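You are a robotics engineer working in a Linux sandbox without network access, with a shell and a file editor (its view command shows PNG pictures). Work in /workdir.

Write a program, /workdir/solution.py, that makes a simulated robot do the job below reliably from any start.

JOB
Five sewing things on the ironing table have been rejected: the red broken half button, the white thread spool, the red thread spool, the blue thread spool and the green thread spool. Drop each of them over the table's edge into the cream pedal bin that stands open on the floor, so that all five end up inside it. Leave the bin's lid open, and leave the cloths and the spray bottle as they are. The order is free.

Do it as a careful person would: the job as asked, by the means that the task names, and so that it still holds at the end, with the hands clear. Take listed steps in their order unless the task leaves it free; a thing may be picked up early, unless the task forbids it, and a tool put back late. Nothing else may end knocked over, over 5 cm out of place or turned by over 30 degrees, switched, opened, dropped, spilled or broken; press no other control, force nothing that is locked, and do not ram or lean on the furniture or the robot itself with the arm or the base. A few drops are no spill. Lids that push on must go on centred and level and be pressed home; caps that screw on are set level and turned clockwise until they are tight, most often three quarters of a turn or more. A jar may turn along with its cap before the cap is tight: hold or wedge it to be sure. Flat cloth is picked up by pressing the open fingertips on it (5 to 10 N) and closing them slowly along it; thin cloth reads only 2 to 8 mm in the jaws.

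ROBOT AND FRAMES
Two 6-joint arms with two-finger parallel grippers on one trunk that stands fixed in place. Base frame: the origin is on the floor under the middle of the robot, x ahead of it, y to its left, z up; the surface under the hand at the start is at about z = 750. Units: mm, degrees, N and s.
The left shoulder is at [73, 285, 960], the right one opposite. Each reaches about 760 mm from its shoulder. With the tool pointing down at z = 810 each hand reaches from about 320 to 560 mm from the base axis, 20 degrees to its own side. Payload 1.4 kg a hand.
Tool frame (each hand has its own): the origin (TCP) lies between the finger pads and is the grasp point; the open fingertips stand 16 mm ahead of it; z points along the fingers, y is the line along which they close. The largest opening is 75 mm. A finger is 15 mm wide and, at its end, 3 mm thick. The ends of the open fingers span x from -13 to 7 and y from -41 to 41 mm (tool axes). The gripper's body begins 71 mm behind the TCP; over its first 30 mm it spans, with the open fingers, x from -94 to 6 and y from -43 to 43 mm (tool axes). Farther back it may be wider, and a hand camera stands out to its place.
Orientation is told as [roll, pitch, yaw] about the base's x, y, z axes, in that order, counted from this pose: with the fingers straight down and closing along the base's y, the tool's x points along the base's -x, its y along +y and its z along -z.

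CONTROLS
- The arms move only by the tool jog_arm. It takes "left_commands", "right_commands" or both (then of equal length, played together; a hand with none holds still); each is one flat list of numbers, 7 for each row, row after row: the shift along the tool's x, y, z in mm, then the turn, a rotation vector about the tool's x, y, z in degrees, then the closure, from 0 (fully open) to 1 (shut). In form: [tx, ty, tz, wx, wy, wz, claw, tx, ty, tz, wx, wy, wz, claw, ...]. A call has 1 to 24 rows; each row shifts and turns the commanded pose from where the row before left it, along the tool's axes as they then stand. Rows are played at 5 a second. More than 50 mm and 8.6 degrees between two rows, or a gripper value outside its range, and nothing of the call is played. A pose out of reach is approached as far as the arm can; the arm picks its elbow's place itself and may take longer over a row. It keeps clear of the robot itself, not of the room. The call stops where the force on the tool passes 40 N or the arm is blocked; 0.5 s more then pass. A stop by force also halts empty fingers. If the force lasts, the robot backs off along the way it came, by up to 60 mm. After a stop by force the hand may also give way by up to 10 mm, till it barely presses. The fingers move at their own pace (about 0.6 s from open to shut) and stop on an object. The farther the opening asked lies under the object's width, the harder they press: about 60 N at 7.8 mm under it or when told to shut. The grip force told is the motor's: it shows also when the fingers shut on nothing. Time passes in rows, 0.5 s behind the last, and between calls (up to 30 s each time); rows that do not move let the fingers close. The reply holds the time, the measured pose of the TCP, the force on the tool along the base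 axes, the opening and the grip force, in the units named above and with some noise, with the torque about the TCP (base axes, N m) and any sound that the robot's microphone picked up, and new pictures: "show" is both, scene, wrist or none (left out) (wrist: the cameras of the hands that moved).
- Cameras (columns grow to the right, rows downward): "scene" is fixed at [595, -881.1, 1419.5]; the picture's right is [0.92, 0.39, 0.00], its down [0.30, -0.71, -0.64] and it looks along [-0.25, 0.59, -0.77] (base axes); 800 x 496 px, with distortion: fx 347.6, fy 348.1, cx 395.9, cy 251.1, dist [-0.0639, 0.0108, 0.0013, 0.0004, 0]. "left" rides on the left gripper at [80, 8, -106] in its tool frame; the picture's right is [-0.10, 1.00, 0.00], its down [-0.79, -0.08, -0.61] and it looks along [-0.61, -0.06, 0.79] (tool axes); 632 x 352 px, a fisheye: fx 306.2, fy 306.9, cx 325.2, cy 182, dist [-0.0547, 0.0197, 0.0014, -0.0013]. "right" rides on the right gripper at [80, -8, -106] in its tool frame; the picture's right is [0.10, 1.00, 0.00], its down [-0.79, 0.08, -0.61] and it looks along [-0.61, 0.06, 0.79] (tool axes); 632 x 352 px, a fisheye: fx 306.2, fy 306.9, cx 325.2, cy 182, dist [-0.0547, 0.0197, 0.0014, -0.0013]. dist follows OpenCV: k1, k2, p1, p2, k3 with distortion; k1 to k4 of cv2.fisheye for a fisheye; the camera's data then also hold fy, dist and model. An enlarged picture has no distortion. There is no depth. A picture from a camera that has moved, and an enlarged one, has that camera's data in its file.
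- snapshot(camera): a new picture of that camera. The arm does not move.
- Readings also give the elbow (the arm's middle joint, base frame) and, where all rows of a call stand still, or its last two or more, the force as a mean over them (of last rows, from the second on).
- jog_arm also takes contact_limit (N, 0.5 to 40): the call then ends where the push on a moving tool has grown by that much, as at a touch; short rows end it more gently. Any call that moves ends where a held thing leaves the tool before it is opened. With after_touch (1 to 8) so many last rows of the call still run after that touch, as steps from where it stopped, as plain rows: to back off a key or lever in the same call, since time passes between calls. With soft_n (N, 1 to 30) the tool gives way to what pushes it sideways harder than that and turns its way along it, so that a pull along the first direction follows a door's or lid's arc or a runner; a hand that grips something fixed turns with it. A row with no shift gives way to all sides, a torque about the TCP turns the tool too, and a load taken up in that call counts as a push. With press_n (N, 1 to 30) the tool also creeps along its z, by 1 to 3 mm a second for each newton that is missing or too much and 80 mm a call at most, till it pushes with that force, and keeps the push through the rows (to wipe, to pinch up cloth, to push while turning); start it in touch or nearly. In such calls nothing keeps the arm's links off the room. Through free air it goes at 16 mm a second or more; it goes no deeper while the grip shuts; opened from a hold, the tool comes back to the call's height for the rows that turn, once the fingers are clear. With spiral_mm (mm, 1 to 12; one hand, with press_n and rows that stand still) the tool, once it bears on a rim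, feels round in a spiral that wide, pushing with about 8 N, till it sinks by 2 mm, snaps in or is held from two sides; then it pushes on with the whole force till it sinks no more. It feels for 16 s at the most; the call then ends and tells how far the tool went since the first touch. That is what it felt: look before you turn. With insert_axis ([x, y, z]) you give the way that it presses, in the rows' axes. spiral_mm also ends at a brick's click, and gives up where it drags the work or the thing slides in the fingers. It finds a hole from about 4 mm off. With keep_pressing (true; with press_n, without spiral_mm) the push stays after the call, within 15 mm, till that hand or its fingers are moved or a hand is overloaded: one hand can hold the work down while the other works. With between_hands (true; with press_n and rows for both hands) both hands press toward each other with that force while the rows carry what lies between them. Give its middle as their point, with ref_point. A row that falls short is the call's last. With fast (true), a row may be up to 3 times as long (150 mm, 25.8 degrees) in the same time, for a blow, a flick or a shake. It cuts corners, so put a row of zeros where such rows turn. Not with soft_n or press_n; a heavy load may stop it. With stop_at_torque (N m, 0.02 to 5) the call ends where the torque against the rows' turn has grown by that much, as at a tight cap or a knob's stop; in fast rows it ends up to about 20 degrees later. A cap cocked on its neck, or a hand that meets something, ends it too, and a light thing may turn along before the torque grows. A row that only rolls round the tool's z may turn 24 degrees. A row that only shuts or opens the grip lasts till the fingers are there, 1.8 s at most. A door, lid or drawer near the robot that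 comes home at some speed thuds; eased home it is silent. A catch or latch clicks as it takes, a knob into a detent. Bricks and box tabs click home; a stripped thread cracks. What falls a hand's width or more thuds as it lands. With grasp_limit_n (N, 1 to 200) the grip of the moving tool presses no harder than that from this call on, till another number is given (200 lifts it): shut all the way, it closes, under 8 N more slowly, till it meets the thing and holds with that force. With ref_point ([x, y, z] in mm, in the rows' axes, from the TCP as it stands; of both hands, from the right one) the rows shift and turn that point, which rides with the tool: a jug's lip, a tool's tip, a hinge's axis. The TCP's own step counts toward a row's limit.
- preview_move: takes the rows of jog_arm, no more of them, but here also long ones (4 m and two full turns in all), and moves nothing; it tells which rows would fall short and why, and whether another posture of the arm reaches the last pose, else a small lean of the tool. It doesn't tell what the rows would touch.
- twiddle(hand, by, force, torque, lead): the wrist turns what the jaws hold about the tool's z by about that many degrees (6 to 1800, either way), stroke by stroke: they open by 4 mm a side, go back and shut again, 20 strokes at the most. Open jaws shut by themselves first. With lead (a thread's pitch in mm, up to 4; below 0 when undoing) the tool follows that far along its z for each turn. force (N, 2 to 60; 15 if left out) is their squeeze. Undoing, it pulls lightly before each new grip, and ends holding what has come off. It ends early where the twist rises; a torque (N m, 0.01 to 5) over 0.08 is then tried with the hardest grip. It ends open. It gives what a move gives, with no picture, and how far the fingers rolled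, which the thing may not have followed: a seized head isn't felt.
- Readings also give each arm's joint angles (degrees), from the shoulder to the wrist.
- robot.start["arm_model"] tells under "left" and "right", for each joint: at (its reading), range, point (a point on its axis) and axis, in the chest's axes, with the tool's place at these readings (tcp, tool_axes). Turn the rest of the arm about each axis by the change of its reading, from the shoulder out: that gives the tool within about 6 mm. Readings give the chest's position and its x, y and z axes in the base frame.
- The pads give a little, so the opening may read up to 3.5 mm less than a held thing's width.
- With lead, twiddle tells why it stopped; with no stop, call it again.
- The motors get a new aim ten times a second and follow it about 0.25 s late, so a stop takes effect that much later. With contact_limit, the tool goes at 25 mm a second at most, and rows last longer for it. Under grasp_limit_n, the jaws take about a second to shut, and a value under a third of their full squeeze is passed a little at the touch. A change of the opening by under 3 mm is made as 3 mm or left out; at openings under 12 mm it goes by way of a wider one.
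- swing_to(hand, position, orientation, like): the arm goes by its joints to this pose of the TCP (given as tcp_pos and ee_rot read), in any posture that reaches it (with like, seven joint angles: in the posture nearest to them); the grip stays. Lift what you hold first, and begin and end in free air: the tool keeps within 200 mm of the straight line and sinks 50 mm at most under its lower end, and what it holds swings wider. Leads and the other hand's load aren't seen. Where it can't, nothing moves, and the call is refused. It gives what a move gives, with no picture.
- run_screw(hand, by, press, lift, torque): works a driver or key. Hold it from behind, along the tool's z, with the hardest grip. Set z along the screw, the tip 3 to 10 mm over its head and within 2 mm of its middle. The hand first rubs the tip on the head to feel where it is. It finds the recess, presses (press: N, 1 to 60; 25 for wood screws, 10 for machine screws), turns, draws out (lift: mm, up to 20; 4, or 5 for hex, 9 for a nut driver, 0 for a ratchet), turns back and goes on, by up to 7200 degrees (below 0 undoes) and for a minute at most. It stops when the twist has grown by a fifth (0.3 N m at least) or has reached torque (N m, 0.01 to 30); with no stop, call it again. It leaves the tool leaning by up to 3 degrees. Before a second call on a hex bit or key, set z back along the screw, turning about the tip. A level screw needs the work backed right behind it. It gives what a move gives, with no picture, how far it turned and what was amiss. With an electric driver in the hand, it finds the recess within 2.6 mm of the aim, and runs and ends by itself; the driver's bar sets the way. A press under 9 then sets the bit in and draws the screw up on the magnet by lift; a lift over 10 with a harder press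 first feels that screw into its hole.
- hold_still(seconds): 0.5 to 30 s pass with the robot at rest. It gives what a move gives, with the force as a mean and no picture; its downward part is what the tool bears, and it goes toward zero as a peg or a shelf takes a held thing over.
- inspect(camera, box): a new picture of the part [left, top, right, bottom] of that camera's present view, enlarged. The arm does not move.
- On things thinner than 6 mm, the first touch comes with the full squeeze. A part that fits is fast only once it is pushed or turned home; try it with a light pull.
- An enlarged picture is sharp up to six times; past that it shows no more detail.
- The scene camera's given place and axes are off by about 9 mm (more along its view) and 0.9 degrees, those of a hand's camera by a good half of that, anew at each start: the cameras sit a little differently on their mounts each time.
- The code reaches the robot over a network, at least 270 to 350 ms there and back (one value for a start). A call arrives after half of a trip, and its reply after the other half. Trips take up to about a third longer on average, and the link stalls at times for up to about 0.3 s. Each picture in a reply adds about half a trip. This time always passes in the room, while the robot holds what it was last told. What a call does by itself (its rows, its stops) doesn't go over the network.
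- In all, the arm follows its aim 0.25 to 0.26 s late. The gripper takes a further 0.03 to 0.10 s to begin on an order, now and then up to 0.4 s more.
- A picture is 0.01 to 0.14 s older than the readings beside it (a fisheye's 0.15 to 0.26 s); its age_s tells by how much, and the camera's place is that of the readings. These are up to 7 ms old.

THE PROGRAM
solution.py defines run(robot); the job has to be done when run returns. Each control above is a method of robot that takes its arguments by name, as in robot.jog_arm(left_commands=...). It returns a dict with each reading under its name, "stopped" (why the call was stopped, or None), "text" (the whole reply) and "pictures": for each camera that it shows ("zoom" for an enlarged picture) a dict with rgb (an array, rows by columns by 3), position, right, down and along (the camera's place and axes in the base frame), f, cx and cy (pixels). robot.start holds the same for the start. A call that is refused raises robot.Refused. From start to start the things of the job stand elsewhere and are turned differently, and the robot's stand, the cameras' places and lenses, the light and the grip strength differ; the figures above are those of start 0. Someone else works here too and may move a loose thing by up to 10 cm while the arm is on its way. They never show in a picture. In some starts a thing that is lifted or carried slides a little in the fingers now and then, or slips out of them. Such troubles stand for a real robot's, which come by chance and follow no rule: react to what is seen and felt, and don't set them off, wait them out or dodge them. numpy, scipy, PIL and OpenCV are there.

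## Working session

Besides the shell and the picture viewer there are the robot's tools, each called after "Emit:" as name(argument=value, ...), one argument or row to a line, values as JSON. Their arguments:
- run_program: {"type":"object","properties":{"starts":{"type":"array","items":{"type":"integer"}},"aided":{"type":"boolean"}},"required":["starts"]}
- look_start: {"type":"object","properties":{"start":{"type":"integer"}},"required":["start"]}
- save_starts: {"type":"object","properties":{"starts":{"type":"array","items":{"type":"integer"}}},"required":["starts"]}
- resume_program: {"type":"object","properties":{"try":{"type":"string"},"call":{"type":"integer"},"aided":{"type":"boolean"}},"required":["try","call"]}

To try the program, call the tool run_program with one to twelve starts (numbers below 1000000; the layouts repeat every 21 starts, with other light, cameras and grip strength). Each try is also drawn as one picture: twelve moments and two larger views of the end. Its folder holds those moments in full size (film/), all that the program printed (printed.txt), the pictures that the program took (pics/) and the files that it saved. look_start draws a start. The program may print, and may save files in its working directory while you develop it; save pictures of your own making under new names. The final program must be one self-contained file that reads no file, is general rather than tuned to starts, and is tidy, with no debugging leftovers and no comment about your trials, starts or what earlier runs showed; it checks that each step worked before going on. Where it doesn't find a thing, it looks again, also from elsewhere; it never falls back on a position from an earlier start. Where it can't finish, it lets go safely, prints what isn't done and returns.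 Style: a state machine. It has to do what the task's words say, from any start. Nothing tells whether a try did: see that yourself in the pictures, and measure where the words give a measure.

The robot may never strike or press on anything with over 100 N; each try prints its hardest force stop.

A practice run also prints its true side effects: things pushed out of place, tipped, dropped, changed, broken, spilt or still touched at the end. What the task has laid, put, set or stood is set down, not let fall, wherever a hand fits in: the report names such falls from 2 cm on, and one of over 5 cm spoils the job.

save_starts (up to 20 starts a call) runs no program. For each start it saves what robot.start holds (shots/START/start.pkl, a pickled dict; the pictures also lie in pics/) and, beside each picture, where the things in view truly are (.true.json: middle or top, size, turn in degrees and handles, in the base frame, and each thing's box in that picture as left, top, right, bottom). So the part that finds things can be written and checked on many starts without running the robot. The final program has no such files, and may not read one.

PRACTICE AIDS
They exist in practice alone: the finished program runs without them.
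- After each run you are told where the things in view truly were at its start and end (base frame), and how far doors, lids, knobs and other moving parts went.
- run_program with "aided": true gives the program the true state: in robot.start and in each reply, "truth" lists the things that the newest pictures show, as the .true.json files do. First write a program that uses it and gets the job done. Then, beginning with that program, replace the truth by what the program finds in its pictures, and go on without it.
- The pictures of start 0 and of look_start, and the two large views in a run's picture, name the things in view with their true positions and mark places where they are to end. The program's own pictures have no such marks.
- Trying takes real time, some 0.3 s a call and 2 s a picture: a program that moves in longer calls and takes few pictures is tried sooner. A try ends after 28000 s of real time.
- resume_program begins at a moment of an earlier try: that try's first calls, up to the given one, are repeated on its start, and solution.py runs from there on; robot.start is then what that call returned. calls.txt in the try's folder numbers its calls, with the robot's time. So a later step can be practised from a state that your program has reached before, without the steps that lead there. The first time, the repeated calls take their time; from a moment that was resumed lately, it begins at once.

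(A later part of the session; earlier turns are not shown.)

```bash
cd /workdir/dev; ls; cat build.py; wc -l ../src/*.py src/*.py 2>/dev/null
```

```text
Z.pkl
bot.pkl
build.py
det0.pkl
det1.pkl
e1.py
e2.py
e3.py
e4.py
e5.py
e6.py
e7.py
e8.py
e9.py
ed.py
edit.py
ex_button.py
ex_lying.py
explib.py
geo.py
hooks.py
jl.py
lay.py
lg.py
mont.py
mounts.pkl
p1.py
rec.py
s3.py
s4.py
spoolfits.pkl
st.py
summ.py
t1.py
t10.py
t11.py
t2.py
t3.py
t4.py
t5.py
t6.py
t7.py
t8.py
t9.py
tr.py
u1.py
u2.py
u2b.py
u3.py
u4.py
v3.py
v4.py
v5.py
v6.py
w1.py
w2.py
w3.py
w4.py
w5.py
w6.py
x1.py
x2.py
x3.py
import glob,sys
s=''.join(open(f).read() for f in sorted(glob.glob('/workdir/src/*.py')))
if 'final' not in sys.argv:
    extra=''.join(open(f).read() for f in sys.argv[1:])
    s+=open('/workdir/dev/hooks.py').read().replace('#EXTRA',extra)
compile(s,'s','exec'); open('/workdir/solution.py','w').write(s); print(len(s.splitlines()),'lines')
   93 ../src/10_head.py
  166 ../src/20_plan.py
   90 ../src/30_view.py
   55 ../src/32_shapes.py
   93 ../src/34_fit.py
  173 ../src/36_find.py
  109 ../src/40_hand.py
  141 ../src/50_moves.py
  370 ../src/60_job.py
 1290 total
```

```bash
cd /workdir; cat src/10_head.py src/20_plan.py src/30_view.py src/32_shapes.py
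```

```text
"""Drop four thread spools and a broken half button from the ironing table into the pedal bin.

The right hand does the job, guided by its own camera. Lengths are in mm and angles in degrees,
in the base frame. A pose is [x, y, z, roll, pitch, yaw], as the robot reads it.
"""
import math
from dataclasses import dataclass, replace
from functools import cached_property
from itertools import chain
from operator import itemgetter

import cv2
import numpy as np
from scipy.spatial.transform import Rotation

TABLE_Z = 750.0
SPOOL_RADIUS, SPOOL_HEIGHT, FLANGE_THICKNESS, HOLE_RADIUS = 14.0, 42.0, 3.0, 3.2
THREAD_RADIUS, THREAD_LENGTH = 12.7, 29.5
BUTTON_RADIUS, BUTTON_HEIGHT = 11.0, 3.0
# Half of the button's broken edge, from the middle of its circle; x points to its round side.
BUTTON_BREAK = np.array([[-2.7, 10.7, 0], [-1.2, 6.7, 0], [-3.2, 4.1, 0], [0.4, 3, 0], [0.4, 1.1, 0],
                         [-3, 0, 0]])
BIN_RADIUS, BIN_HEIGHT = 116.5, 345.0
LID_RADIUS, LID_OUT, LID_UP, LID_LEAN = 126.0, 135.5, 129.0, 5.0

FULL_OPENING = 75.0
TIP_AHEAD = 15.0
CAMERA_IN_TOOL = np.array([80.0, -8.0, -106.0])
UP = np.array([0.0, 0.0, 1.0])
FINGERS_DOWN = np.diag([-1.0, 1.0, -1.0])

# A finger in the tool frame, with y counted outward from its pad.
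FINGER_INNER_EDGE = np.array([[6, 0, 15], [-5, 0, 15.3], [-14, 0.3, 5.5], [-25, 1, -8]])
FINGER_OUTER_EDGE = np.array([[6, 3, 15], [6, 7.5, -11.5], [6, 14, -28.4]])
FINGER_CORNERS = np.vstack([FINGER_INNER_EDGE, FINGER_OUTER_EDGE,
                            [[6, 28, -45], [6, 28, -71], [6, 0, -71], [-90, 0, -71], [-90, 0, -45]]])


def heading(degrees):
    """The level unit vector(s) at this angle from the base's x axis."""
    angle = np.radians(degrees)
    return np.stack([np.cos(angle), np.sin(angle), np.zeros_like(angle)], axis=-1)


def bearing(vector):
    return np.degrees(np.arctan2(vector[..., 1], vector[..., 0]))


def wrap(degrees, period=360.0):
    return (degrees + period / 2) % period - period / 2


def level_distance(a, b):
    return np.hypot(a[..., 0] - b[..., 0], a[..., 1] - b[..., 1])


def grid(*values):
    """Every combination of the given values, one to a row."""
    return np.stack(np.meshgrid(*values, indexing="ij"), -1).reshape(-1, len(values)).astype(float)


def tool_axes(poses):
    """The tool's axes, as the columns of a matrix, for each pose."""
    turns = Rotation.from_euler("xyz", poses[..., 3:].reshape(-1, 3), degrees=True)
    return turns.as_matrix().reshape(*poses.shape[:-1], 3, 3) @ FINGERS_DOWN


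def shifted(poses, shift):
    moved = np.array(poses, float)
    moved[..., :3] += shift
    return moved


def backed_off(poses, distance):
    return shifted(poses, -distance * tool_axes(poses)[..., 2])


def breed(cost, starts, spread, rounds=20, brood=80):
    """Look for the cheapest values: keep the best, and vary them less and less.

    `cost` takes a batch of trials and the present share of `spread`.
    """
    random = np.random.default_rng(0)
    best = starts[np.argsort(cost(starts, 1.0))[:12]]
    for share in np.geomspace(1.0, 0.05, rounds):
        first, second, third = best[random.integers(len(best), size=(3, brood))]
        noise = random.normal(size=first.shape) * (random.random(first.shape) < 0.6)
        trials = np.concatenate([best, first + (second - third) / 2 + share * noise * spread])
        costs = cost(trials, share)
        best = trials[np.argsort(costs)[:8]]
    return best[0], costs.min()


# ---------------------------------------------------------------- reach and clearance

SHOULDER = np.array([60.0, -300.0, 960.0])
SHOULDER_OFFSET, UPPER_ARM, FOREARM, WRIST_LINK, ELBOW_OFFSET = 20.0, 264.0, 252.3, 74.0, 13.8
WRIST_IN_TOOL = np.array([-44.0, 0.0, -166.3])
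PLATFORM_MIDDLE, PLATFORM_HALF = np.array([40.0, 0.0, 830.0]), np.array([120.0, 440.0, 30.0])
LEFT_PARK = np.array([240.0, 470.0, 990.0, 0.0, 0.0, 40.0])

# Balls (x, y, z, radius) that cover the hand, in the tool frame; a finger's y counts from its pad.
FINGER_BALLS = np.array([[0, 1, 8, 7], [-5, 3, -6, 11], [-22, 3, -8, 8], [-8, 8, -26, 14],
                         [-38, 6, -25, 11], [-8, 14, -50, 16], [-35, 14, -48, 16],
                         [-60, 14, -48, 15], [-83, 14, -50, 14]], float)
BODY_BALLS = np.array([[x, y, -77, 20] for x in (-11, -44, -77) for y in (-27, 27)]
                      + [[-44, 0, z, 32] for z in (-105, -140, -175)]
                      + [[20, -4, -119, 10], [50, -6, -117, 10], [87, -8, -114, 20]], float)
ARM_RADII = np.array([42, 48, 48, 48, 48, 55], float)


def solve_arm(poses):
    """Degrees to the nearest joint limit (below 0: out of reach), and the middles of ARM_RADII."""
    axes = tool_axes(poses)
    along = axes[..., 2]
    wrist = poses[..., :3] + axes @ WRIST_IN_TOOL
    swing = bearing(wrist - SHOULDER)
    out, side = heading(swing), heading(swing + 90)
    pitch = np.arctan2((along * out).sum(-1), along[..., 2]) % (2 * np.pi)
    link = np.sin(pitch)[..., None] * out + np.cos(pitch)[..., None] * UP
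    front = np.cross(link, side)
    knuckle = wrist - WRIST_LINK * link
    root = SHOULDER + SHOULDER_OFFSET * out
    span = np.linalg.norm(knuckle - root, axis=-1)
    bend = np.arccos(np.clip((span ** 2 - UPPER_ARM ** 2 - FOREARM ** 2)
                             / (2 * UPPER_ARM * FOREARM), -1, 1))
    lift = (np.arctan2(((knuckle - root) * out).sum(-1), (knuckle - root)[..., 2])
            - np.arctan2(FOREARM * np.sin(bend), UPPER_ARM + FOREARM * np.cos(bend)))
    nod = np.degrees(pitch - lift - bend) - ELBOW_OFFSET
    roll = np.degrees(np.arctan2((axes[..., 1] * front).sum(-1), -(axes[..., 0] * front).sum(-1)))
    room = np.min([(UPPER_ARM + FOREARM - 4 - span) / 2, 155 - np.degrees(bend), 86 - np.abs(nod),
                   108 - np.degrees(lift), 114 - np.abs(roll), 95 - np.abs(swing)], axis=0)
    elbow = root + UPPER_ARM * (np.sin(lift)[..., None] * out + np.cos(lift)[..., None] * UP)
    forearm = [knuckle + share * (elbow - knuckle) for share in np.linspace(0, 1, 5)]
    return room, np.stack([wrist + 65 * front, *forearm], axis=-2)


@dataclass
class Post:
    """An upright cylinder, drawn out by `stretch` to both sides, to be given `keep` mm of room."""
    place: np.ndarray
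    radius: float
    low: float
    high: float
    keep: float
    stretch: float = 0.0
    turn: float = 0.0

    def distance(self, points):
        dx, dy = points[..., 0] - float(self.place[0]), points[..., 1] - float(self.place[1])
        cos, sin = heading(self.turn)[:2].tolist()
        lengthwise = np.maximum(np.abs(dx * cos + dy * sin) - self.stretch, 0)
        aside = np.hypot(lengthwise, dy * cos - dx * sin) - self.radius
        above = np.maximum(points[..., 2] - self.high, self.low - points[..., 2])
        return (np.hypot(np.maximum(aside, 0), np.maximum(above, 0))
                + np.minimum(np.maximum(aside, above), 0))


ROBOT_POSTS = [Post(SHOULDER, 42, 860, 1230, 25), Post(np.array([-25.0, 0.0]), 25, 860, 1600, 25),
               Post(LEFT_PARK[:3] + 40 * heading(LEFT_PARK[5]), 130, 980, 1400, 30)]


def bottle_posts(place):
    """The spray bottle's body, shoulders, neck and head, whichever way it is turned."""
    return [Post(place, radius, TABLE_Z + low, TABLE_Z + high, 42)
            for radius, low, high in ((41, 0, 90), (31, 90, 122), (18, 122, 165), (54, 165, 225))]


def lid_post(rim, hinge):
    return Post(rim + (LID_OUT + 15) * heading(hinge), 20, 0, BIN_HEIGHT + 2 * LID_UP + 12, 70,
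                LID_RADIUS - 15, hinge + 90)


def table_post(edge, inward):
    """Everything behind the table's edge, down to the floor."""
    return Post(edge + 295 * heading(inward), 300, 0, TABLE_Z, 55, 1000, inward + 90)


class Space:
    """Where the hand may go, among the given posts, at one opening and with or without a load."""

    LEAST_GAP = 3.0

    def __init__(self, posts, opening=FULL_OPENING, floor=TABLE_Z + 18, loaded=False):
        fingers = FINGER_BALLS + [0, opening / 2, 0, 0]
        load = [[0, 0, 15, 15]] if loaded else np.empty((0, 4))
        self.balls = np.vstack([fingers, fingers * [1, -1, 1, 1], BODY_BALLS, load])
        self.posts, self.floor, self.loaded = posts, floor, loaded

    def judge(self, poses):
        """For each pose: by how much it breaks a limit (0 if it doesn't), and how cramped it is."""
        room, arm = solve_arm(poses)
        hand = np.float32(poses[..., None, :3] + self.balls[:, :3] @ np.swapaxes(tool_axes(poses), -1, -2))
        centres = np.concatenate([hand, arm], axis=-2).astype(np.float32)
        radii = np.r_[self.balls[:, 3], ARM_RADII].astype(np.float32)
        outside = np.maximum(np.abs(hand - PLATFORM_MIDDLE) - PLATFORM_HALF, 0)
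        gaps = [((np.linalg.norm(outside, axis=-1) - self.balls[:, 3]).min(-1), 22)]
        gaps += [((post.distance(hand) - self.balls[:, 3]).min(-1), post.keep) for post in ROBOT_POSTS]
        gaps += [((post.distance(centres) - radii).min(-1), post.keep) for post in self.posts]
        sunk = self.floor - (centres[..., 2] - radii).min(-1)
        fault = np.maximum(-room, 0) + np.maximum(sunk, 0)
        cramp = np.maximum(1 - room / 8, 0) ** 2 / 4
        for gap, keep in gaps:
            fault = fault + np.maximum(self.LEAST_GAP - gap, 0)
            cramp = cramp + np.maximum(1 - gap / keep, 0) ** 2
        return fault, cramp

    def choose(self, stages, dislike, starts, spread):
        """The best way to do a move, as a row of poses, and each pose's fault.

        `stages` makes the rows of poses from a batch of trials, and `dislike` rates the trials.
        """
        def cost(trials, _):
            fault, cramp = self.judge(stages(trials))
            return dislike(trials) + 20 * fault.sum(-1) + 10 * cramp.max(-1) + 3 * cramp.mean(-1)

        poses = stages(breed(cost, starts, spread, rounds=14)[0][None])[0]
        return poses, self.judge(poses)[0]

    def route(self, start, goal):
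        """Waypoints from start to goal: short, clear, and low with a load. None if there are none."""
        ends = np.array([start, goal])
        end_fault, end_cramp = self.judge(ends)
        allowed = end_fault[0] + 0.5
        fault, cramp = self.judge(np.linspace(start, goal, 60))
        if fault.max() <= allowed and cramp.max() <= end_cramp.max() + 0.02:
            return ends
        straight = np.linspace(start, goal, 5)

        def bent(trials):
            """A trial shifts each of three inner waypoints, and all of them together."""
            shifts = trials.reshape(-1, 4, 6)
            return straight + np.pad(shifts[:, :3] + shifts[:, 3:], ((0, 0), (1, 1), (0, 0)))

        found = []
        for side in (0, 1, -1, 2):
            first = np.zeros((4, 6))
            first[:3, :3] = 90 * side * heading(bearing(straight[1:-1, :3] - SHOULDER))
            best, _ = breed(lambda trials, _: self._cost(bent(trials), 8), first.reshape(1, -1),
                            np.tile([30, 30, 22, 6, 6, 16], 4), rounds=28, brood=70)
            if self.judge(self._along(bent(best), 30))[0].max() <= allowed:
                found.append(bent(best))
        return min(found, key=lambda paths: self._cost(paths, 30)[0])[0] if found else None

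    @staticmethod
    def _along(paths, count):
        share = (np.arange(count)[:, None] + 0.5) / count
        return paths[..., :-1, None, :] * (1 - share) + paths[..., 1:, None, :] * share

    def _cost(self, paths, count):
        poses = self._along(paths, count)
        fault, cramp = self.judge(poses)
        rate = 1 + 40 * cramp + 10 * fault
        if self.loaded:
            rate += np.maximum(poses[..., 2] - paths[:, [0, -1], 2].max(), 0) / 40
        steps = np.linalg.norm(np.diff(paths, axis=1) * [1, 1, 1, 2.5, 2.5, 1], axis=-1)
        return (steps * rate.mean(-1)).sum(-1) + 1500 * cramp.max((1, 2)) + 100 * fault.max((1, 2))


# ---------------------------------------------------------------- pictures

FAINTEST_EDGE = 0.03


def smoothed(image, sigma):
    return cv2.GaussianBlur(image, (0, 0), sigma)


def edge_field(rgb, sigma=1.0):
    """Each edge's direction, as a unit vector of twice its angle, whatever its contrast."""
    smooth = np.log(smoothed(rgb, sigma) + 15)
    along = (cv2.Sobel(smooth, -1, 0, 1) - 1j * cv2.Sobel(smooth, -1, 1, 0)) / 8
    strongest = cv2.dilate((np.abs(along) ** 2).sum(-1), np.ones((5, 5)))
    field = (along ** 2).sum(-1) / (strongest + FAINTEST_EDGE ** 2)
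    return np.dstack([field.real, field.imag])


class View:
    """A picture of the hand camera, whole or enlarged. Pixels are complex: column + 1j * row."""

    def __init__(self, picture, pose, opening, mount=(0.0, 0.0, 0.0)):
        self.picture, self.pose, self.opening = picture, pose, opening
        self.rgb = picture["rgb"].astype(np.float32)
        self.axes = np.array([picture["right"], picture["down"], picture["along"]], float).T
        self.place = picture["position"] + tool_axes(pose) @ mount
        self.focal = picture["f"], picture.get("fy", picture["f"])
        self.middle = complex(picture["cx"], picture["cy"])
        self.fisheye = np.r_[picture["dist"][::-1], 1] if picture.get("model") == "fisheye" else None
        self._edges = {}

    def project(self, points):
        x, y, z = np.moveaxis(((points - self.place) @ self.axes).astype(np.float32), -1, 0)
        if self.fisheye is None:
            scale = 1 / np.maximum(z, 1)
        else:
            aside = np.hypot(x, y) + 1e-6
            angle = np.arctan2(aside, z)
            scale = np.minimum(angle, 1.5)
            scale = scale * np.polyval(self.fisheye.astype(np.float32), scale ** 2) / aside
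        return self.middle + scale * (self.focal[0] * x + 1j * self.focal[1] * y)

    def sample(self, image, pixels):
        """The image's values at the pixels; 0 outside of it."""
        flat = np.asarray(pixels, np.complex64).ravel()
        rows = np.resize(flat, (len(flat) // 1000 + 1, 1000))
        values = cv2.remap(image, rows.real, rows.imag, cv2.INTER_LINEAR)
        return values.reshape(-1, *image.shape[2:])[:len(flat)].reshape(pixels.shape + image.shape[2:])

    def plan(self, points):
        """The colours at these points, and whether they are in sight."""
        pixels = self.project(points)
        return self.sample(self.rgb, pixels), self.sample(self.open_part, pixels) > 0.5

    def from_tool(self, points):
        return self.pose[:3] + points @ tool_axes(self.pose).T

    @cached_property
    def open_part(self):
        """1 where the room is seen, 0 on the gripper and outside of the lens's circle."""
        height, width = self.rgb.shape[:2]
        mask = np.ones((height, width), np.float32)
        if self.fisheye is not None:
            pixels = np.arange(width) + 1j * np.arange(height)[:, None]
            mask *= np.abs(pixels - self.middle) < 1.03 * self.focal[0]
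        for side in (1, -1):
            corners = (FINGER_CORNERS + [0, self.opening / 2, 0]) * [1, side, 1]
            pixels = self.project(self.from_tool(corners))
            hull = cv2.convexHull(np.c_[pixels.real, pixels.imag].round().astype(np.int32))
            cv2.fillConvexPoly(mask, hull, 0)
        return cv2.erode(mask, np.ones((5, 5)))

    @cached_property
    def all_edges(self):
        return edge_field(self.rgb)

    def agreement(self, outline, blur, on_gripper=False):
        """How well the picture's edges run along an outline: about 1 if they all do, 0 by chance."""
        blur = float(2 ** np.round(np.log2(max(blur, 1))))
        if (blur, on_gripper) not in self._edges:
            field = self.all_edges if on_gripper else self.all_edges * self.open_part[..., None]
            self._edges[blur, on_gripper] = smoothed(field, blur) * math.hypot(1, blur)
        points, directions, weights = outline
        pixels = self.project(points)
        steps = (self.project(points + directions) - pixels) ** 2
        field = self.sample(self._edges[blur, on_gripper], pixels)
        along = (field[..., 0] * steps.real + field[..., 1] * steps.imag) / (np.abs(steps) + 1e-6)
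        return (along * weights).sum(-1) / weights.sum(-1)


# ---------------------------------------------------------------- outlines of the things
# An outline is (points, directions, weights); leading axes run over the trials of a fit.

def unit(vectors):
    return vectors / (np.linalg.norm(vectors, axis=-1, keepdims=True) + 1e-9)


def joined(*outlines):
    parts = [np.broadcast_arrays(points, directions, np.asarray(weights, float)[..., None])
             for points, directions, weights in outlines]
    points, directions, weights = (np.concatenate(part, axis=-2) for part in zip(*parts))
    return points, directions, weights[..., 0]


def arc(centre, first, second, radius, count, span=360):
    """Part of a circle in the plane of two unit vectors, with its middle toward the first."""
    cos, sin, _ = heading(span * ((np.arange(count) + 0.5) / count - 0.5)).T[..., None]
    first, second = first[..., None, :], second[..., None, :]
    return centre[..., None, :] + radius * (cos * first + sin * second), cos * second - sin * first, 1


def line(start, end, count):
    step = (end - start)[..., None, :]
    return start[..., None, :] + step * (np.arange(count)[:, None] + 0.5) / count, unit(step), 1


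def finger_outline(opening):
    edges = [(edge + [0, opening / 2, 0]) * [1, side, 1]
             for edge in (FINGER_INNER_EDGE, FINGER_OUTER_EDGE) for side in (1, -1)]
    edges += [np.array([inner[0], outer[0]]) for inner, outer in zip(edges[:2], edges[2:])]
    return joined(*[line(a, b, int(np.linalg.norm(b - a) / 2) + 3)
                    for edge in edges for a, b in zip(edge, edge[1:])])


def spool_outline(middle, axis, eye):
    """The flanges, the hole and the thread's sides, as far as they are seen from `eye`."""
    axis = axis * np.where(((eye - middle) * axis).sum(-1, keepdims=True) < 0, -1, 1)
    aside = unit(np.cross(axis, eye - middle))
    facing = np.cross(aside, axis)
    near, far = middle + axis * SPOOL_HEIGHT / 2, middle - axis * SPOOL_HEIGHT / 2
    thread = axis * THREAD_LENGTH / 2
    points, directions, _ = joined(
        arc(near - FLANGE_THICKNESS * axis, facing, aside, SPOOL_RADIUS, 10, 150),
        arc(middle - thread, facing, aside, THREAD_RADIUS, 14, 160),
        arc(far, facing, aside, SPOOL_RADIUS, 16, 190),
        *[line(middle - thread + side * aside, middle + thread + side * aside, 12)
          for side in (THREAD_RADIUS, -THREAD_RADIUS)])
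    rays = points - eye
    reach = ((near - eye) * axis).sum(-1)[..., None] / ((rays * axis[..., None, :]).sum(-1) - 1e-6)
    off_face = np.linalg.norm(eye + rays * reach[..., None] - near[..., None, :], axis=-1)
    return joined((points, directions, np.clip(off_face - SPOOL_RADIUS, 0, 1)),
                  arc(near, facing, aside, SPOOL_RADIUS, 40),
                  arc(near + 0.6 * axis, facing, aside, HOLE_RADIUS, 14))
```

```bash
cd /workdir; cat src/34_fit.py src/36_find.py src/40_hand.py
```

```text
def standing_outline(top, frame, eye):
    return spool_outline(top - frame[..., 2] * SPOOL_HEIGHT / 2, frame[..., 2], eye)


def lying_outline(middle, frame, eye):
    """The thread's sides count threefold, so that they weigh as much as the flanges' many edges."""
    points, directions, weights = spool_outline(middle, frame[..., 0], eye)
    lengthwise = np.abs((directions * frame[..., None, :, 0]).sum(-1)) > 0.9
    return points, directions, np.where(lengthwise, 3, 1) * weights


def in_four_parts(outline, middle, frame):
    """A lying spool's outline with four rows of weights: for its two sides and for its two ends."""
    points, directions, weights = outline
    x, y, _ = ((points - middle) @ frame).T
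    side = np.abs(directions @ frame[:, 0]) > 0.9
    return points, directions, weights * [side & (y > 0), side & (y < 0), ~side & (x > 0), ~side & (x < 0)]


def button_outline(centre, frame, _):
    corners = np.vstack([BUTTON_BREAK, BUTTON_BREAK[-2::-1] * [1, -1, 1]])
    corners = [centre + frame @ corner for corner in corners]
    return joined(arc(centre, frame[..., 0], frame[..., 1], BUTTON_RADIUS, 30, 206),
                  *[line(a, b, 3) for a, b in zip(corners, corners[1:])])


def rim_outline(centre, frame, _):
    return joined(arc(centre, frame[..., 0], frame[..., 1], BIN_RADIUS, 60))


def open_bin_outline(centre, frame, eye):
    """The rim, and the lid that stands on its hinge at the frame's x side."""
    out, aside, up = np.moveaxis(frame, -1, 0)
    lid = arc(centre + LID_OUT * out + LID_UP * up, up + np.radians(LID_LEAN) * out, aside,
              LID_RADIUS, 70, 300)
    return joined(rim_outline(centre, frame, eye), lid)


@dataclass(frozen=True)
class Shape:
    """A kind of thing: its outline, the height of its own origin, and how to search for it."""
    outline: callable
    z: float
    step: float
    turns: range


STANDING_SPOOL = Shape(standing_outline, TABLE_Z + SPOOL_HEIGHT, 1.5, range(1))
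LYING_SPOOL = Shape(lying_outline, TABLE_Z + SPOOL_RADIUS, 2.0, range(0, 180, 12))
BUTTON = Shape(button_outline, TABLE_Z + BUTTON_HEIGHT, 1.0, range(0, 360, 15))
RIM = Shape(rim_outline, BIN_HEIGHT, 6.0, range(1))


@dataclass
class Sighting:
    """Where a thing was seen, how it is turned about the upright, and how well its outline fitted."""
    shape: Shape
    place: np.ndarray
    turn: float
    score: float = 0.0
    frame: np.ndarray = None

    def levelled(self):
        """The same, at the height that such a thing has on the table."""
        return replace(self, place=np.r_[self.place[:2], self.shape.z])


def fit(view, shape, guess, reach):
    """Lay the shape's outline on the picture's edges, within `reach` of the guessed place.

    The camera's place and lean are only roughly known, so the depth and the lean are fitted too.
    """
    distance = np.linalg.norm(guess - view.place)
    ray = unit(guess - view.place)
    aside = unit(np.cross(ray, view.axes[:, 1]))
    basis = np.array([aside, np.cross(ray, aside), ray])
    blur = 0.5 * shape.step * view.focal[0] / distance
    doubt = np.array([np.inf, np.inf, 6 + distance / 25, 4, 4, np.inf])

    def placed(trials):
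        return guess + trials[..., :3] @ basis, tool_axes(trials) @ FINGERS_DOWN

    def cost(trials, share):
        outline = shape.outline(*placed(trials), view.place)
        return 0.008 * ((trials / doubt) ** 2).sum(-1) - view.agreement(outline, blur * share)

    shifts = np.arange(-reach, reach + 0.1, shape.step)
    spread = [shape.step / 2, shape.step / 2, doubt[2] / 2, 2, 2, shape.turns.step / 2]
    best, least = breed(cost, grid(shifts, shifts, [-doubt[2], 0, doubt[2]], [0], [0], shape.turns), spread)
    place, frame = placed(best)
    return Sighting(shape, place, best[5], -least, frame)


# ---------------------------------------------------------------- finding the things

TABLE_AREA = np.arange(120, 740, 1.5), np.arange(-600, 360, 1.5)


def plan_points(xs, ys, z):
    """Points of a level plane, laid out as a picture with columns along x and rows along y."""
    return np.dstack([*np.meshgrid(xs, ys), np.full((len(ys), len(xs)), z)])


def table_plan(view, z):
    """The picture as if seen from above, at one height: points, colours, and what is seen well."""
    points = plan_points(*TABLE_AREA, z)
    colours, seen = view.plan(points)
    return points, colours, seen & (level_distance(points, view.place) < 2.2 * (view.place[2] - z))


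def peaks(points, response, least, count):
    tops = (response > least) & (response == cv2.dilate(response, np.ones((13, 13))))
    return points[tops][np.argsort(-response[tops])[:count]]


def edge_guesses(view, shape):
    """The places on the table where edges best suggest a spool, as it looks from above."""
    points, colours, seen = table_plan(view, shape.z)
    field = edge_field(colours, 0.6) * cv2.erode(np.float32(seen), np.ones((3, 3)))[..., None]
    step, half = points[0, 1, 0] - points[0, 0, 0], 20

    def match(spots, directions, weights):
        stencil = np.zeros((2 * half + 1, 2 * half + 1), np.complex64)
        columns, rows = (half + spots[:, :2] / step).round().astype(int).T
        np.add.at(stencil, (rows, columns), weights * (directions @ [1, 1j, 0]) ** 2 / weights.sum())
        return sum(cv2.filter2D(field[..., k], -1, smoothed(part, shape.step / 3))
                   for k, part in enumerate((stencil.real, stencil.imag)))

    response = np.zeros(seen.shape, np.float32)
    for turn in shape.turns:
        frame = Rotation.from_euler("z", turn, degrees=True).as_matrix()
        outline = shape.outline(np.zeros(3), frame, np.array([1, 1, 1e4]))
        spots, directions, parts = in_four_parts(outline, 0, frame) if shape is LYING_SPOOL else outline
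        worst_part = np.min([match(spots, directions, weights) for weights in np.atleast_2d(parts)], axis=0)
        response = np.maximum(response, worst_part)
    return peaks(points, response * seen, 0.07, 10)


def shows_spool(view, spool):
    """Whether a fit is a spool: lying, with all its sides there; standing, with a hole in a bright flange."""
    if spool.shape is LYING_SPOOL:
        parts = in_four_parts(lying_outline(spool.place, spool.frame, view.place), spool.place, spool.frame)
        return spool.score > 0.42 and view.agreement(parts, 1).min() > 0.25
    face = view.plan(arc(spool.place, *spool.frame.T[:2], 8.5, 12)[0])[0]
    hole = view.plan(spool.place[None])[0]
    return spool.score > 0.3 and np.percentile(face.min(-1), 20) > 1.25 * (hole.max() + 1)


def spool_middle(spool):
    """The middle of a sighted spool, and its axis."""
    if spool.shape is LYING_SPOOL:
        return spool.place, spool.frame[:, 0]
    return spool.place - spool.frame[:, 2] * SPOOL_HEIGHT / 2, spool.frame[:, 2]


def find_spools(view, fits=()):
    """The spools in view, standing or lying. Of fits that cover each other, the best one counts."""
    fits = [*fits] + [fit(view, shape, guess, 2 * shape.step)
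                      for shape in (STANDING_SPOOL, LYING_SPOOL) for guess in edge_guesses(view, shape)]
    spools = []
    for spool in sorted(fits, key=lambda spool: -spool.score):
        ray = unit(spool_middle(spool)[0] - view.place)
        gaps = [np.linalg.norm(np.cross(spool_middle(other)[0] - view.place, ray)) for other in spools]
        if min(gaps, default=np.inf) > (40 if spool.shape is LYING_SPOOL else 22) and shows_spool(view, spool):
            spools.append(spool)
    return spools


def thread_colours(view, spool):
    """The colours' names, from the one that the spool's thread is most like to the least."""
    middle, axis = spool_middle(spool)
    middle = middle - 4 * axis * np.sign((view.place - middle) @ axis)
    aside = unit(np.cross(axis, view.place - middle))
    colours, _ = view.plan(arc(middle, np.cross(aside, axis), aside, THREAD_RADIUS, 9, 80)[0])
    red, green, blue = np.log(np.median(colours, axis=0) + 5)
    likeness = {"white": 0.2, "red": red - max(green, blue) - 0.3, "green": green - max(red, blue) + 0.1,
                "blue": blue - max(red, green) + 0.1}
    return sorted(likeness, key=likeness.get, reverse=True)


def redness(colours):
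    red, green, blue = np.moveaxis(colours, -1, 0)
    return np.maximum(red - green - np.abs(green - blue), 0)


def button_guesses(view, around, reach):
    """Spots of the button's size, within reach of a place, that are lighter or redder than what is round them."""
    points, colours, seen = table_plan(view, BUTTON.z)
    colours = smoothed(colours, 0.7)
    cues = np.dstack([colours[..., 0], 2 * redness(colours)])
    small, large = (cv2.morphologyEx(cues, cv2.MORPH_OPEN, cv2.getStructuringElement(cv2.MORPH_ELLIPSE, size))
                    for size in ((5, 5), (15, 15)))
    spots = np.minimum(np.maximum(small - large, 0).sum(-1), 30 + 3 * redness(colours))
    near = level_distance(points, around) < reach
    return peaks(points, (smoothed(spots, 2.5) - smoothed(spots, 8)) * seen * near, 3, 4)


def find_mount(views):
    """How far the hand camera sits from its told place, in the tool frame, judged by the fingers."""
    def cost(trials, share):
        total = 0
        for view in views:
            points, directions, weights = finger_outline(view.opening)
            outline = view.from_tool(points - trials[:, None]), directions @ tool_axes(view.pose).T, weights
            total = total + view.agreement(outline, 3 * share, on_gripper=True)
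        return -total

    shifts = np.arange(-16, 17, 2)
    return breed(cost, grid(shifts, shifts, shifts), [2, 2, 2])[0]


def find_bottle(view):
    """The bottle's place, where green at every height lies under an orange collar, and the share that does."""
    layers = [(5, 16), (30, 20), (55, 20), (80, 20), (105, 16), (130, 12), (147, 8)] + [(158, 8)] * 3
    votes = 0
    for height, radius in layers:
        points = plan_points(TABLE_AREA[0][::2], TABLE_AREA[1][::2], TABLE_Z + height)
        colours, seen = view.plan(points)
        red, green, blue = np.moveaxis(colours, -1, 0)
        if height < 150:
            matches = green > 1.2 * np.maximum(red, blue) + 3
        else:
            matches = (red > 1.35 * green) & (green > 1.7 * blue + 5)
        votes = votes + smoothed(np.float32(np.where(seen, matches, 0.15)), radius / 3) / len(layers)
    return points.reshape(-1, 3)[votes.argmax()], votes.max()


def find_rim(view):
    """The open bin's rim, round a dark disc. Its score is how dark the disc is against the floor."""
    points = plan_points(np.arange(-100, 900, 6), np.arange(-1000, 300, 6), BIN_HEIGHT)
    colours, seen = view.plan(points)
    dark = np.float32(np.where(seen, colours.max(-1) < 42, 0.3))
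    radii = 6 * np.hypot(*np.mgrid[-28:29, -28:29])
    inside, around = np.float32(radii < 110), np.float32((radii > 138) & (radii < 165))
    response = cv2.filter2D(dark, -1, inside / inside.sum() - around / around.sum())
    return fit(view, RIM, points.reshape(-1, 3)[response.argmax()], 24), response.max()


HINGES = np.arange(0, 360, 4)


def hinge_votes(view, rim):
    """How well the open lid fits the picture, for each of HINGES."""
    leans = np.arange(-4.5, 5, 1.5)
    trials = grid([0], [0], [0], leans, leans, HINGES)
    outline = open_bin_outline(rim + trials[:, :3], tool_axes(trials) @ FINGERS_DOWN, view.place)
    scores = view.agreement(outline, 1) - 0.008 * ((trials[:, 3:5] / 4) ** 2).sum(-1)
    return scores.reshape(-1, len(HINGES)).max(0)


def find_table_edge(view, rim, bottle):
    """The table, behind the straight edge between the bin and the bottle, and that edge's score."""
    foot = np.r_[rim[:2], TABLE_Z]

    def cost(trials, share):
        inward, along = heading(trials[:, 0]), heading(trials[:, 0] + 90)
        middle = foot + trials[:, 1:] * inward
        unlikely = (np.abs(((bottle - middle) * inward).sum(-1) - 65) > 60) | (trials[:, 1] < 20)
        edge = joined(line(middle - 170 * along, middle + 170 * along, 60))
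        return 0.3 * unlikely - view.agreement(edge, 3 * share)

    starts = grid(bearing(bottle - foot) + np.arange(-70, 71, 1.5), np.arange(20, 320, 2))
    (inward, distance), least = breed(cost, starts, [1, 2], rounds=10)
    return table_post(foot + distance * heading(inward), inward), -least


# ---------------------------------------------------------------- moving a hand

class Setback(Exception):
    """A step did not work."""


class Hand:
    """One arm and its camera. `aim` is the pose it was last told, `pose` the one it reads."""

    PACE, SLOW_PACE, ROW_TURN, ROWS_A_CALL = 36.0, 14.0, 7.0, 24
    MOST_LAG = np.array([6, 6, 9, 1.2, 1.2, 1.0])
    LOOP_HEIGHT, ZOOM_HALF = 36.0, 55

    def __init__(self, robot, side):
        self.robot, self.side = robot, side
        self.opening, self.mount, self.heard_thud = FULL_OPENING, np.zeros(3), False
        self.aim = np.zeros(6)
        self._read(robot.start)
        self.aim = self.pose

    def _read(self, reply):
        self.pose = np.r_[reply[self.side + "_tcp_pos"], reply[self.side + "_ee_rot"]]
        self.pose[5] = self.aim[5] + wrap(self.pose[5] - self.aim[5])
        self.width = reply[self.side + "_grip_width"]
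        self.heard_thud |= "thud" in str(reply.get("heard"))

    def play(self, poses, **options):
        """Play a row to each pose. Gives the reason if not all of them were played, else None."""
        aims = np.vstack([self.aim, poses])
        axes = tool_axes(aims)
        before = np.swapaxes(axes[:-1], 1, 2)
        rows = np.c_[np.einsum("nij,nj->ni", before, np.diff(aims[:, :3], axis=0)),
                     Rotation.from_matrix(before @ axes[1:]).as_rotvec(degrees=True),
                     np.full(len(poses), 1 - self.opening / FULL_OPENING)]
        reply = self.robot.jog_arm(**{self.side + "_commands": rows.ravel().tolist()}, **options)
        self.aim = aims[-1]
        self._read(reply)
        trouble = reply["stopped"] or next((key for key in reply if "out of reach" in key), None)
        if trouble:
            self.wait(1.0)
            self.aim = self.pose
        return trouble

    def follow(self, path, pace=PACE):
        """Go along the waypoints, easing in and out; `pace` is in mm a row."""
        corners = np.vstack([self.aim, path])
        steps = np.diff(corners, axis=0)
        lengths = np.maximum(np.linalg.norm(steps[:, :3], axis=1) / pace,
                             np.linalg.norm(steps[:, 3:], axis=1) / self.ROW_TURN)
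        marks = np.r_[0, np.cumsum(lengths + 1e-6)]
        calls = int(np.ceil(marks[-1] / (self.ROWS_A_CALL - 3)))
        share = marks[-1] / calls
        count = int(np.ceil(share)) + 2
        speeds = np.minimum(np.minimum(np.arange(1, count + 1), np.arange(count, 0, -1)), 3)
        for call in range(calls):
            at = share * (call + np.cumsum(speeds) / speeds.sum())
            trouble = self.play(np.array([np.interp(at, marks, column) for column in corners.T]).T)
            if trouble:
                raise Setback(f"a move ended early: {trouble}")

    def settle(self, goal):
        """Go to a pose nearby, and push the aim on until the soft joints have about got there."""
        for _ in range(3):
            self.follow([self.aim + goal - self.pose], self.SLOW_PACE)
            if np.linalg.norm((goal - self.pose)[:3]) < 3:
                break

    def come_down_by(self, shift):
        """Shift the aim by way of a loop from above, so that the joints' friction acts alike each time."""
        aim = shifted(self.aim, shift)
        above = shifted(aim, self.LOOP_HEIGHT * UP)
        rise = shifted(self.aim, max(above[2] - self.aim[2], 0) * UP)
        self.follow([rise, shifted(above, -12 * heading(bearing(aim[:3] - SHOULDER))), above], pace=8)
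        self.follow([aim], pace=6)

    def catch_up(self):
        """Keep the aim near the reading: a row that fell a little short is not always reported."""
        self.aim = self.pose + np.clip(self.aim - self.pose, -self.MOST_LAG, self.MOST_LAG)

    def set_opening(self, opening, **options):
        self.opening = opening
        self.play([self.aim], **options)

    def shut(self, force):
        """Shut the fingers with this force, and give their width once they stand still."""
        self.set_opening(0, grasp_limit_n=force)
        for _ in range(8):
            before = self.width
            self.wait(0.5)
            if before - self.width < 0.5:
                break
        return self.width

    def wait(self, seconds):
        self._read(self.robot.hold_still(seconds=seconds))

    def look(self):
        picture = self.robot.snapshot(camera=self.side)["pictures"][self.side]
        return View(picture, self.pose, self.width, self.mount)

    def zoom(self, view, point):
        """An enlarged picture of what lies round a point in the present view."""
        pixel, half = view.project(point), self.ZOOM_HALF
        middle = np.clip([pixel.real, pixel.imag], half, np.array(view.rgb.shape[1::-1]) - half)
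        box = np.r_[middle - half, middle + half].astype(int).tolist()
        picture = self.robot.inspect(camera=self.side, box=box)["pictures"]["zoom"]
        return View(picture, self.pose, self.width, self.mount)
```

```bash
cd /workdir; cat src/50_moves.py; cat dev/hooks.py
```

```text
# ---------------------------------------------------------------- choosing poses

HOVERS = (130, 60)
FINGERTIP_PRESS = 6.0
GENTLE_GRIP = 7.0
DROP_Z = 440.0
SHAFT_HEIGHTS = (650.0, 540.0, DROP_Z)


@dataclass(frozen=True)
class Grip:
    """How a kind of thing is taken, and the widths that tell of a sound hold."""
    opening: float
    force: float
    narrowest: float
    widest: float
    floor: float


GRIPS = {STANDING_SPOOL: Grip(56, 30, 20, 31, TABLE_Z + 3),
         LYING_SPOOL: Grip(52, 30, 12, 31, TABLE_Z - 2),
         BUTTON: Grip(36, 20, 10, 22.5, TABLE_Z - 10)}


def lookout(swing, yaw):
    """A pose close to the shoulder, with the fingers higher than anything on the table."""
    return np.r_[(SHOULDER + 210 * heading(swing))[:2], 1015, 0, 0, yaw]


def spool_post(spool):
    if spool.shape is STANDING_SPOOL:
        return Post(spool.place, SPOOL_RADIUS, TABLE_Z, spool.shape.z, 25)
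    return Post(spool.place, 18, TABLE_Z, TABLE_Z + 2 * SPOOL_RADIUS, 25, 8, spool.turn)


def angle_trials(place, rolls, pitches):
    """Rows of roll, pitch and yaw to begin a search with, for a pose near `place`."""
    return grid(rolls, pitches, bearing(place - SHOULDER) + np.arange(-110, 111, 10))


def awkwardness(place, angles):
    roll, pitch, yaw = angles.T
    return (roll / 12) ** 2 + (pitch / 30) ** 2 + np.abs(yaw - bearing(place - SHOULDER)) / 200


def grasp_poses(thing, angles):
    """The poses that have the thing between the pads, one for each row of roll, pitch and yaw."""
    poses = np.c_[np.tile(thing.place, (len(angles), 1)), angles]
    if thing.shape is not BUTTON:
        return shifted(poses, (-13 if thing.shape is STANDING_SPOOL else 9) * UP)
    across = np.abs(np.sin(np.radians(angles[:, 2:] - thing.turn)))
    middle = (1 + 3 * across) * heading(thing.turn) - BUTTON_HEIGHT * UP
    lowest_part = np.clip(0.5 - angles[:, 1:2] / 4, -4, 4)
    axes = tool_axes(poses)
    return shifted(poses, middle - lowest_part * axes[..., 0] - TIP_AHEAD * axes[..., 2])


def lift_poses(grasp):
    return [shifted(grasp, 12 * UP), shifted(backed_off(grasp, 50), 12 * UP)]


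def plan_grasp(thing, posts, avoid, near=None):
    """Roll, pitch and yaw for taking a thing, with the way in clear and the camera's view free.

    They keep off the yaws in `avoid`, and close to the angles `near` of an earlier plan. The button
    is best taken across its full diameter, as its round side can wedge it out of the other grip.
    """
    def stages(trials):
        poses = grasp_poses(thing, trials)
        return np.stack([backed_off(poses, back) for back in (0, 30, *HOVERS)] + lift_poses(poses), 1)

    def dislike(trials):
        roll, pitch, yaw = trials.T
        rating = awkwardness(thing.place, trials) + (np.minimum(pitch + 32, 0) / 7) ** 2
        rating += sum(1.9 * np.exp(-(wrap(yaw - bad, period) / 25) ** 2)
                      for bad in avoid for period in (180, 360))
        if thing.shape is BUTTON:
            rating += (roll / 2) ** 2 + (pitch / 15) ** 2 + (wrap(yaw - thing.turn, 90) / 6) ** 2
            rating += 5 * np.sin(np.radians(yaw - thing.turn)) ** 2
        elif thing.shape is LYING_SPOOL:
            rating += (roll / 5) ** 2 + (wrap(yaw - thing.turn, 180) / 10) ** 2
        if near is not None:
            rating += (((trials - near) / 15) ** 2).sum(-1)
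        poses = stages(trials)[:, 2:4]
        eyes = poses[..., :3] + tool_axes(poses) @ CAMERA_IN_TOOL
        sight = np.linspace(thing.place - 10 * UP, eyes, 12)[:9]
        return rating + sum(np.maximum(1 - post.distance(sight).min((0, 2)) / 15, 0) for post in posts)

    thing, grip = thing.levelled(), GRIPS[thing.shape]
    starts = angle_trials(thing.place, [0], np.arange(-45, 31, 7.5)) if near is None else near[None]
    poses, faults = Space(posts, grip.opening, grip.floor).choose(stages, dislike, starts, [5, 5, 8])
    if faults.max() > 5:
        raise Setback("no room for the hand")
    return poses[0, 3:]


def plan_viewpoint(place, posts):
    """A pose from which a place on the table is seen from close by; None if there is none."""
    def stages(trials):
        return backed_off(np.c_[np.tile(place, (len(trials), 1)), trials], 160)[:, None]

    poses, faults = Space(posts, floor=TABLE_Z + 80).choose(
        stages, lambda trials: awkwardness(place, trials), angle_trials(place, [0], [-30, -15, 0]), [5, 5, 8])
    return poses[0] if faults[0] == 0 else None


def plan_bin_view(rim, yaw, posts):
    """A pose above the bin, with about this yaw, from which the rim is seen beside the fingers."""
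    def stages(trials):
        return np.c_[rim[:2] + trials[:, :2], np.full(len(trials), TABLE_Z + 85), trials[:, 2:]][:, None]

    def dislike(trials):
        poses = stages(trials)[:, 0]
        toward = np.einsum("nij,ni->nj", tool_axes(poses), unit(rim - poses[:, :3]))
        return ((((toward[:, :2] - [-0.26, 0]) / 0.08) ** 2).sum(-1) + ((trials[:, :2] / 60) ** 2).sum(-1)
                + ((trials[:, 4] - yaw) / 15) ** 2)

    starts = grid([-120, -60, 0], [0], [0], [0, 15], yaw + np.arange(-40, 41, 20))
    poses, faults = Space(posts).choose(stages, dislike, starts, [25, 25, 4, 4, 8])
    if faults[0] > 0:
        raise Setback("the bin is out of reach")
    return poses[0]


def plan_shaft(rim, space, near=None):
    """Poses straight above each other that lead down to the bin's mouth, one for each of SHAFT_HEIGHTS."""
    heights = np.r_[SHAFT_HEIGHTS, 730, 595, 490]

    def stages(trials):
        poses = np.c_[rim[:2] + trials[:, :2], np.zeros(len(trials)), trials[:, 2:]]
        return poses[:, None] + heights[:, None] * np.eye(6)[2]

    def dislike(trials):
        rating = (np.hypot(*trials[:, :2].T) / 40) ** 4 + 0.3 * awkwardness(rim, trials[:, 2:])
        return rating if near is None else rating + (((trials[:, 2:] - near) / 20) ** 2).sum(-1)

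    angles = angle_trials(rim, [-15, 0, 15], [-40, -25, -10, 5]) if near is None else near[None]
    poses, faults = space.choose(stages, dislike, np.pad(angles, ((0, 0), (2, 0))), [15, 15, 5, 5, 8])
    return poses[:len(SHAFT_HEIGHTS)], faults[:len(SHAFT_HEIGHTS)]




import pickle, time, traceback
np.set_printoptions(precision=1, suppress=True, linewidth=190)
LOG=[]
def note(*a): LOG.append(' '.join(str(x) for x in a))
class Rec:
    def __init__(s, robot):
        s.r=robot; s.start=robot.start; s.Refused=robot.Refused; s.log=[('start',{},robot.start)]; s.tag=''; s.t=0
    def __getattr__(s, name):
        f=getattr(s.r,name)
        def g(**k):
            r=f(**k); s.log.append((s.tag,dict(k,call=name),r))
            if 'right_tcp_pos' in r:
                s.t=r['time']
                extra={a:b for a,b in r.items() if not a.startswith(('left','right_','chest','right joints')) and a not in('text','time','truth','pictures','stopped')}
                note(f'   #{len(s.log)-1} t={r["time"]}',np.r_[r['right_tcp_pos'],r['right_ee_rot']],'F',r['right_force'],'w',r['right_grip_width'],r['stopped'] or '',extra or '')
            else: note(f'   #{len(s.log)-1}',name)
            return r
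        return g
def _wrap(name):
    f=getattr(Job,name)
    def g(self):
        self.robot.tag=name; note('STATE',name); return f(self)
    g.__name__=name; setattr(Job,name,g)
for _n in 'make_room survey inspect_bin search approach straddle_spool straddle_button grip carry lower release recover put_back finish'.split(): _wrap(_n)
def _spy(name,fmt):
    f=globals()[name]
    def g(*a,**k):
        r=f(*a,**k); note('  >',name,fmt(r,*a)); return r
    globals()[name]=g
_S=lambda s:f'{s.shape.outline.__name__[0]}{s.place} t{s.turn:.0f} s{s.score:.2f}'
_spy('find_spools',lambda r,*a:[_S(s) for s in r]); _spy('find_rim',lambda r,*a:(_S(r[0]),round(float(r[1]),2))); _spy('find_bottle',lambda r,*a:f'{r[0]} {r[1]:.2f}')
_spy('find_mount',lambda r,*a:r); _spy('find_table_edge',lambda r,*a:f'{r[0].place} {r[0].turn:.0f} {r[1]:.2f}'); _spy('plan_grasp',lambda r,*a:r); _spy('plan_shaft',lambda r,*a:f'{r[0][0]} {r[1]}')
_spy('hinge_votes',lambda r,*a:f'{HINGES[r.argmax()]} {r.max():.2f}'); _spy('button_guesses',lambda r,*a:str(r).replace('\n',''))
_fit=fit
def fit(view,shape,guess,reach):
    r=_fit(view,shape,guess,reach)
    if reach>4: note('  > fit',shape.outline.__name__,guess,'->',_S(r))
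    return r
_print=print
def print(*a): note('PRINT',*a); ('is in the bin.' in a[0]) or _print(*a)
#EXTRA
def run(robot):
    robot=Rec(robot); job=Job(robot)
    try: job.run()
    except Exception: _print(traceback.format_exc()[-900:])
    finally:
        _print('t',robot.t,'calls',len(robot.log))
        open('log.txt','w').write('\n'.join(LOG)); pickle.dump(robot.log,open('log.pkl','wb'))
```

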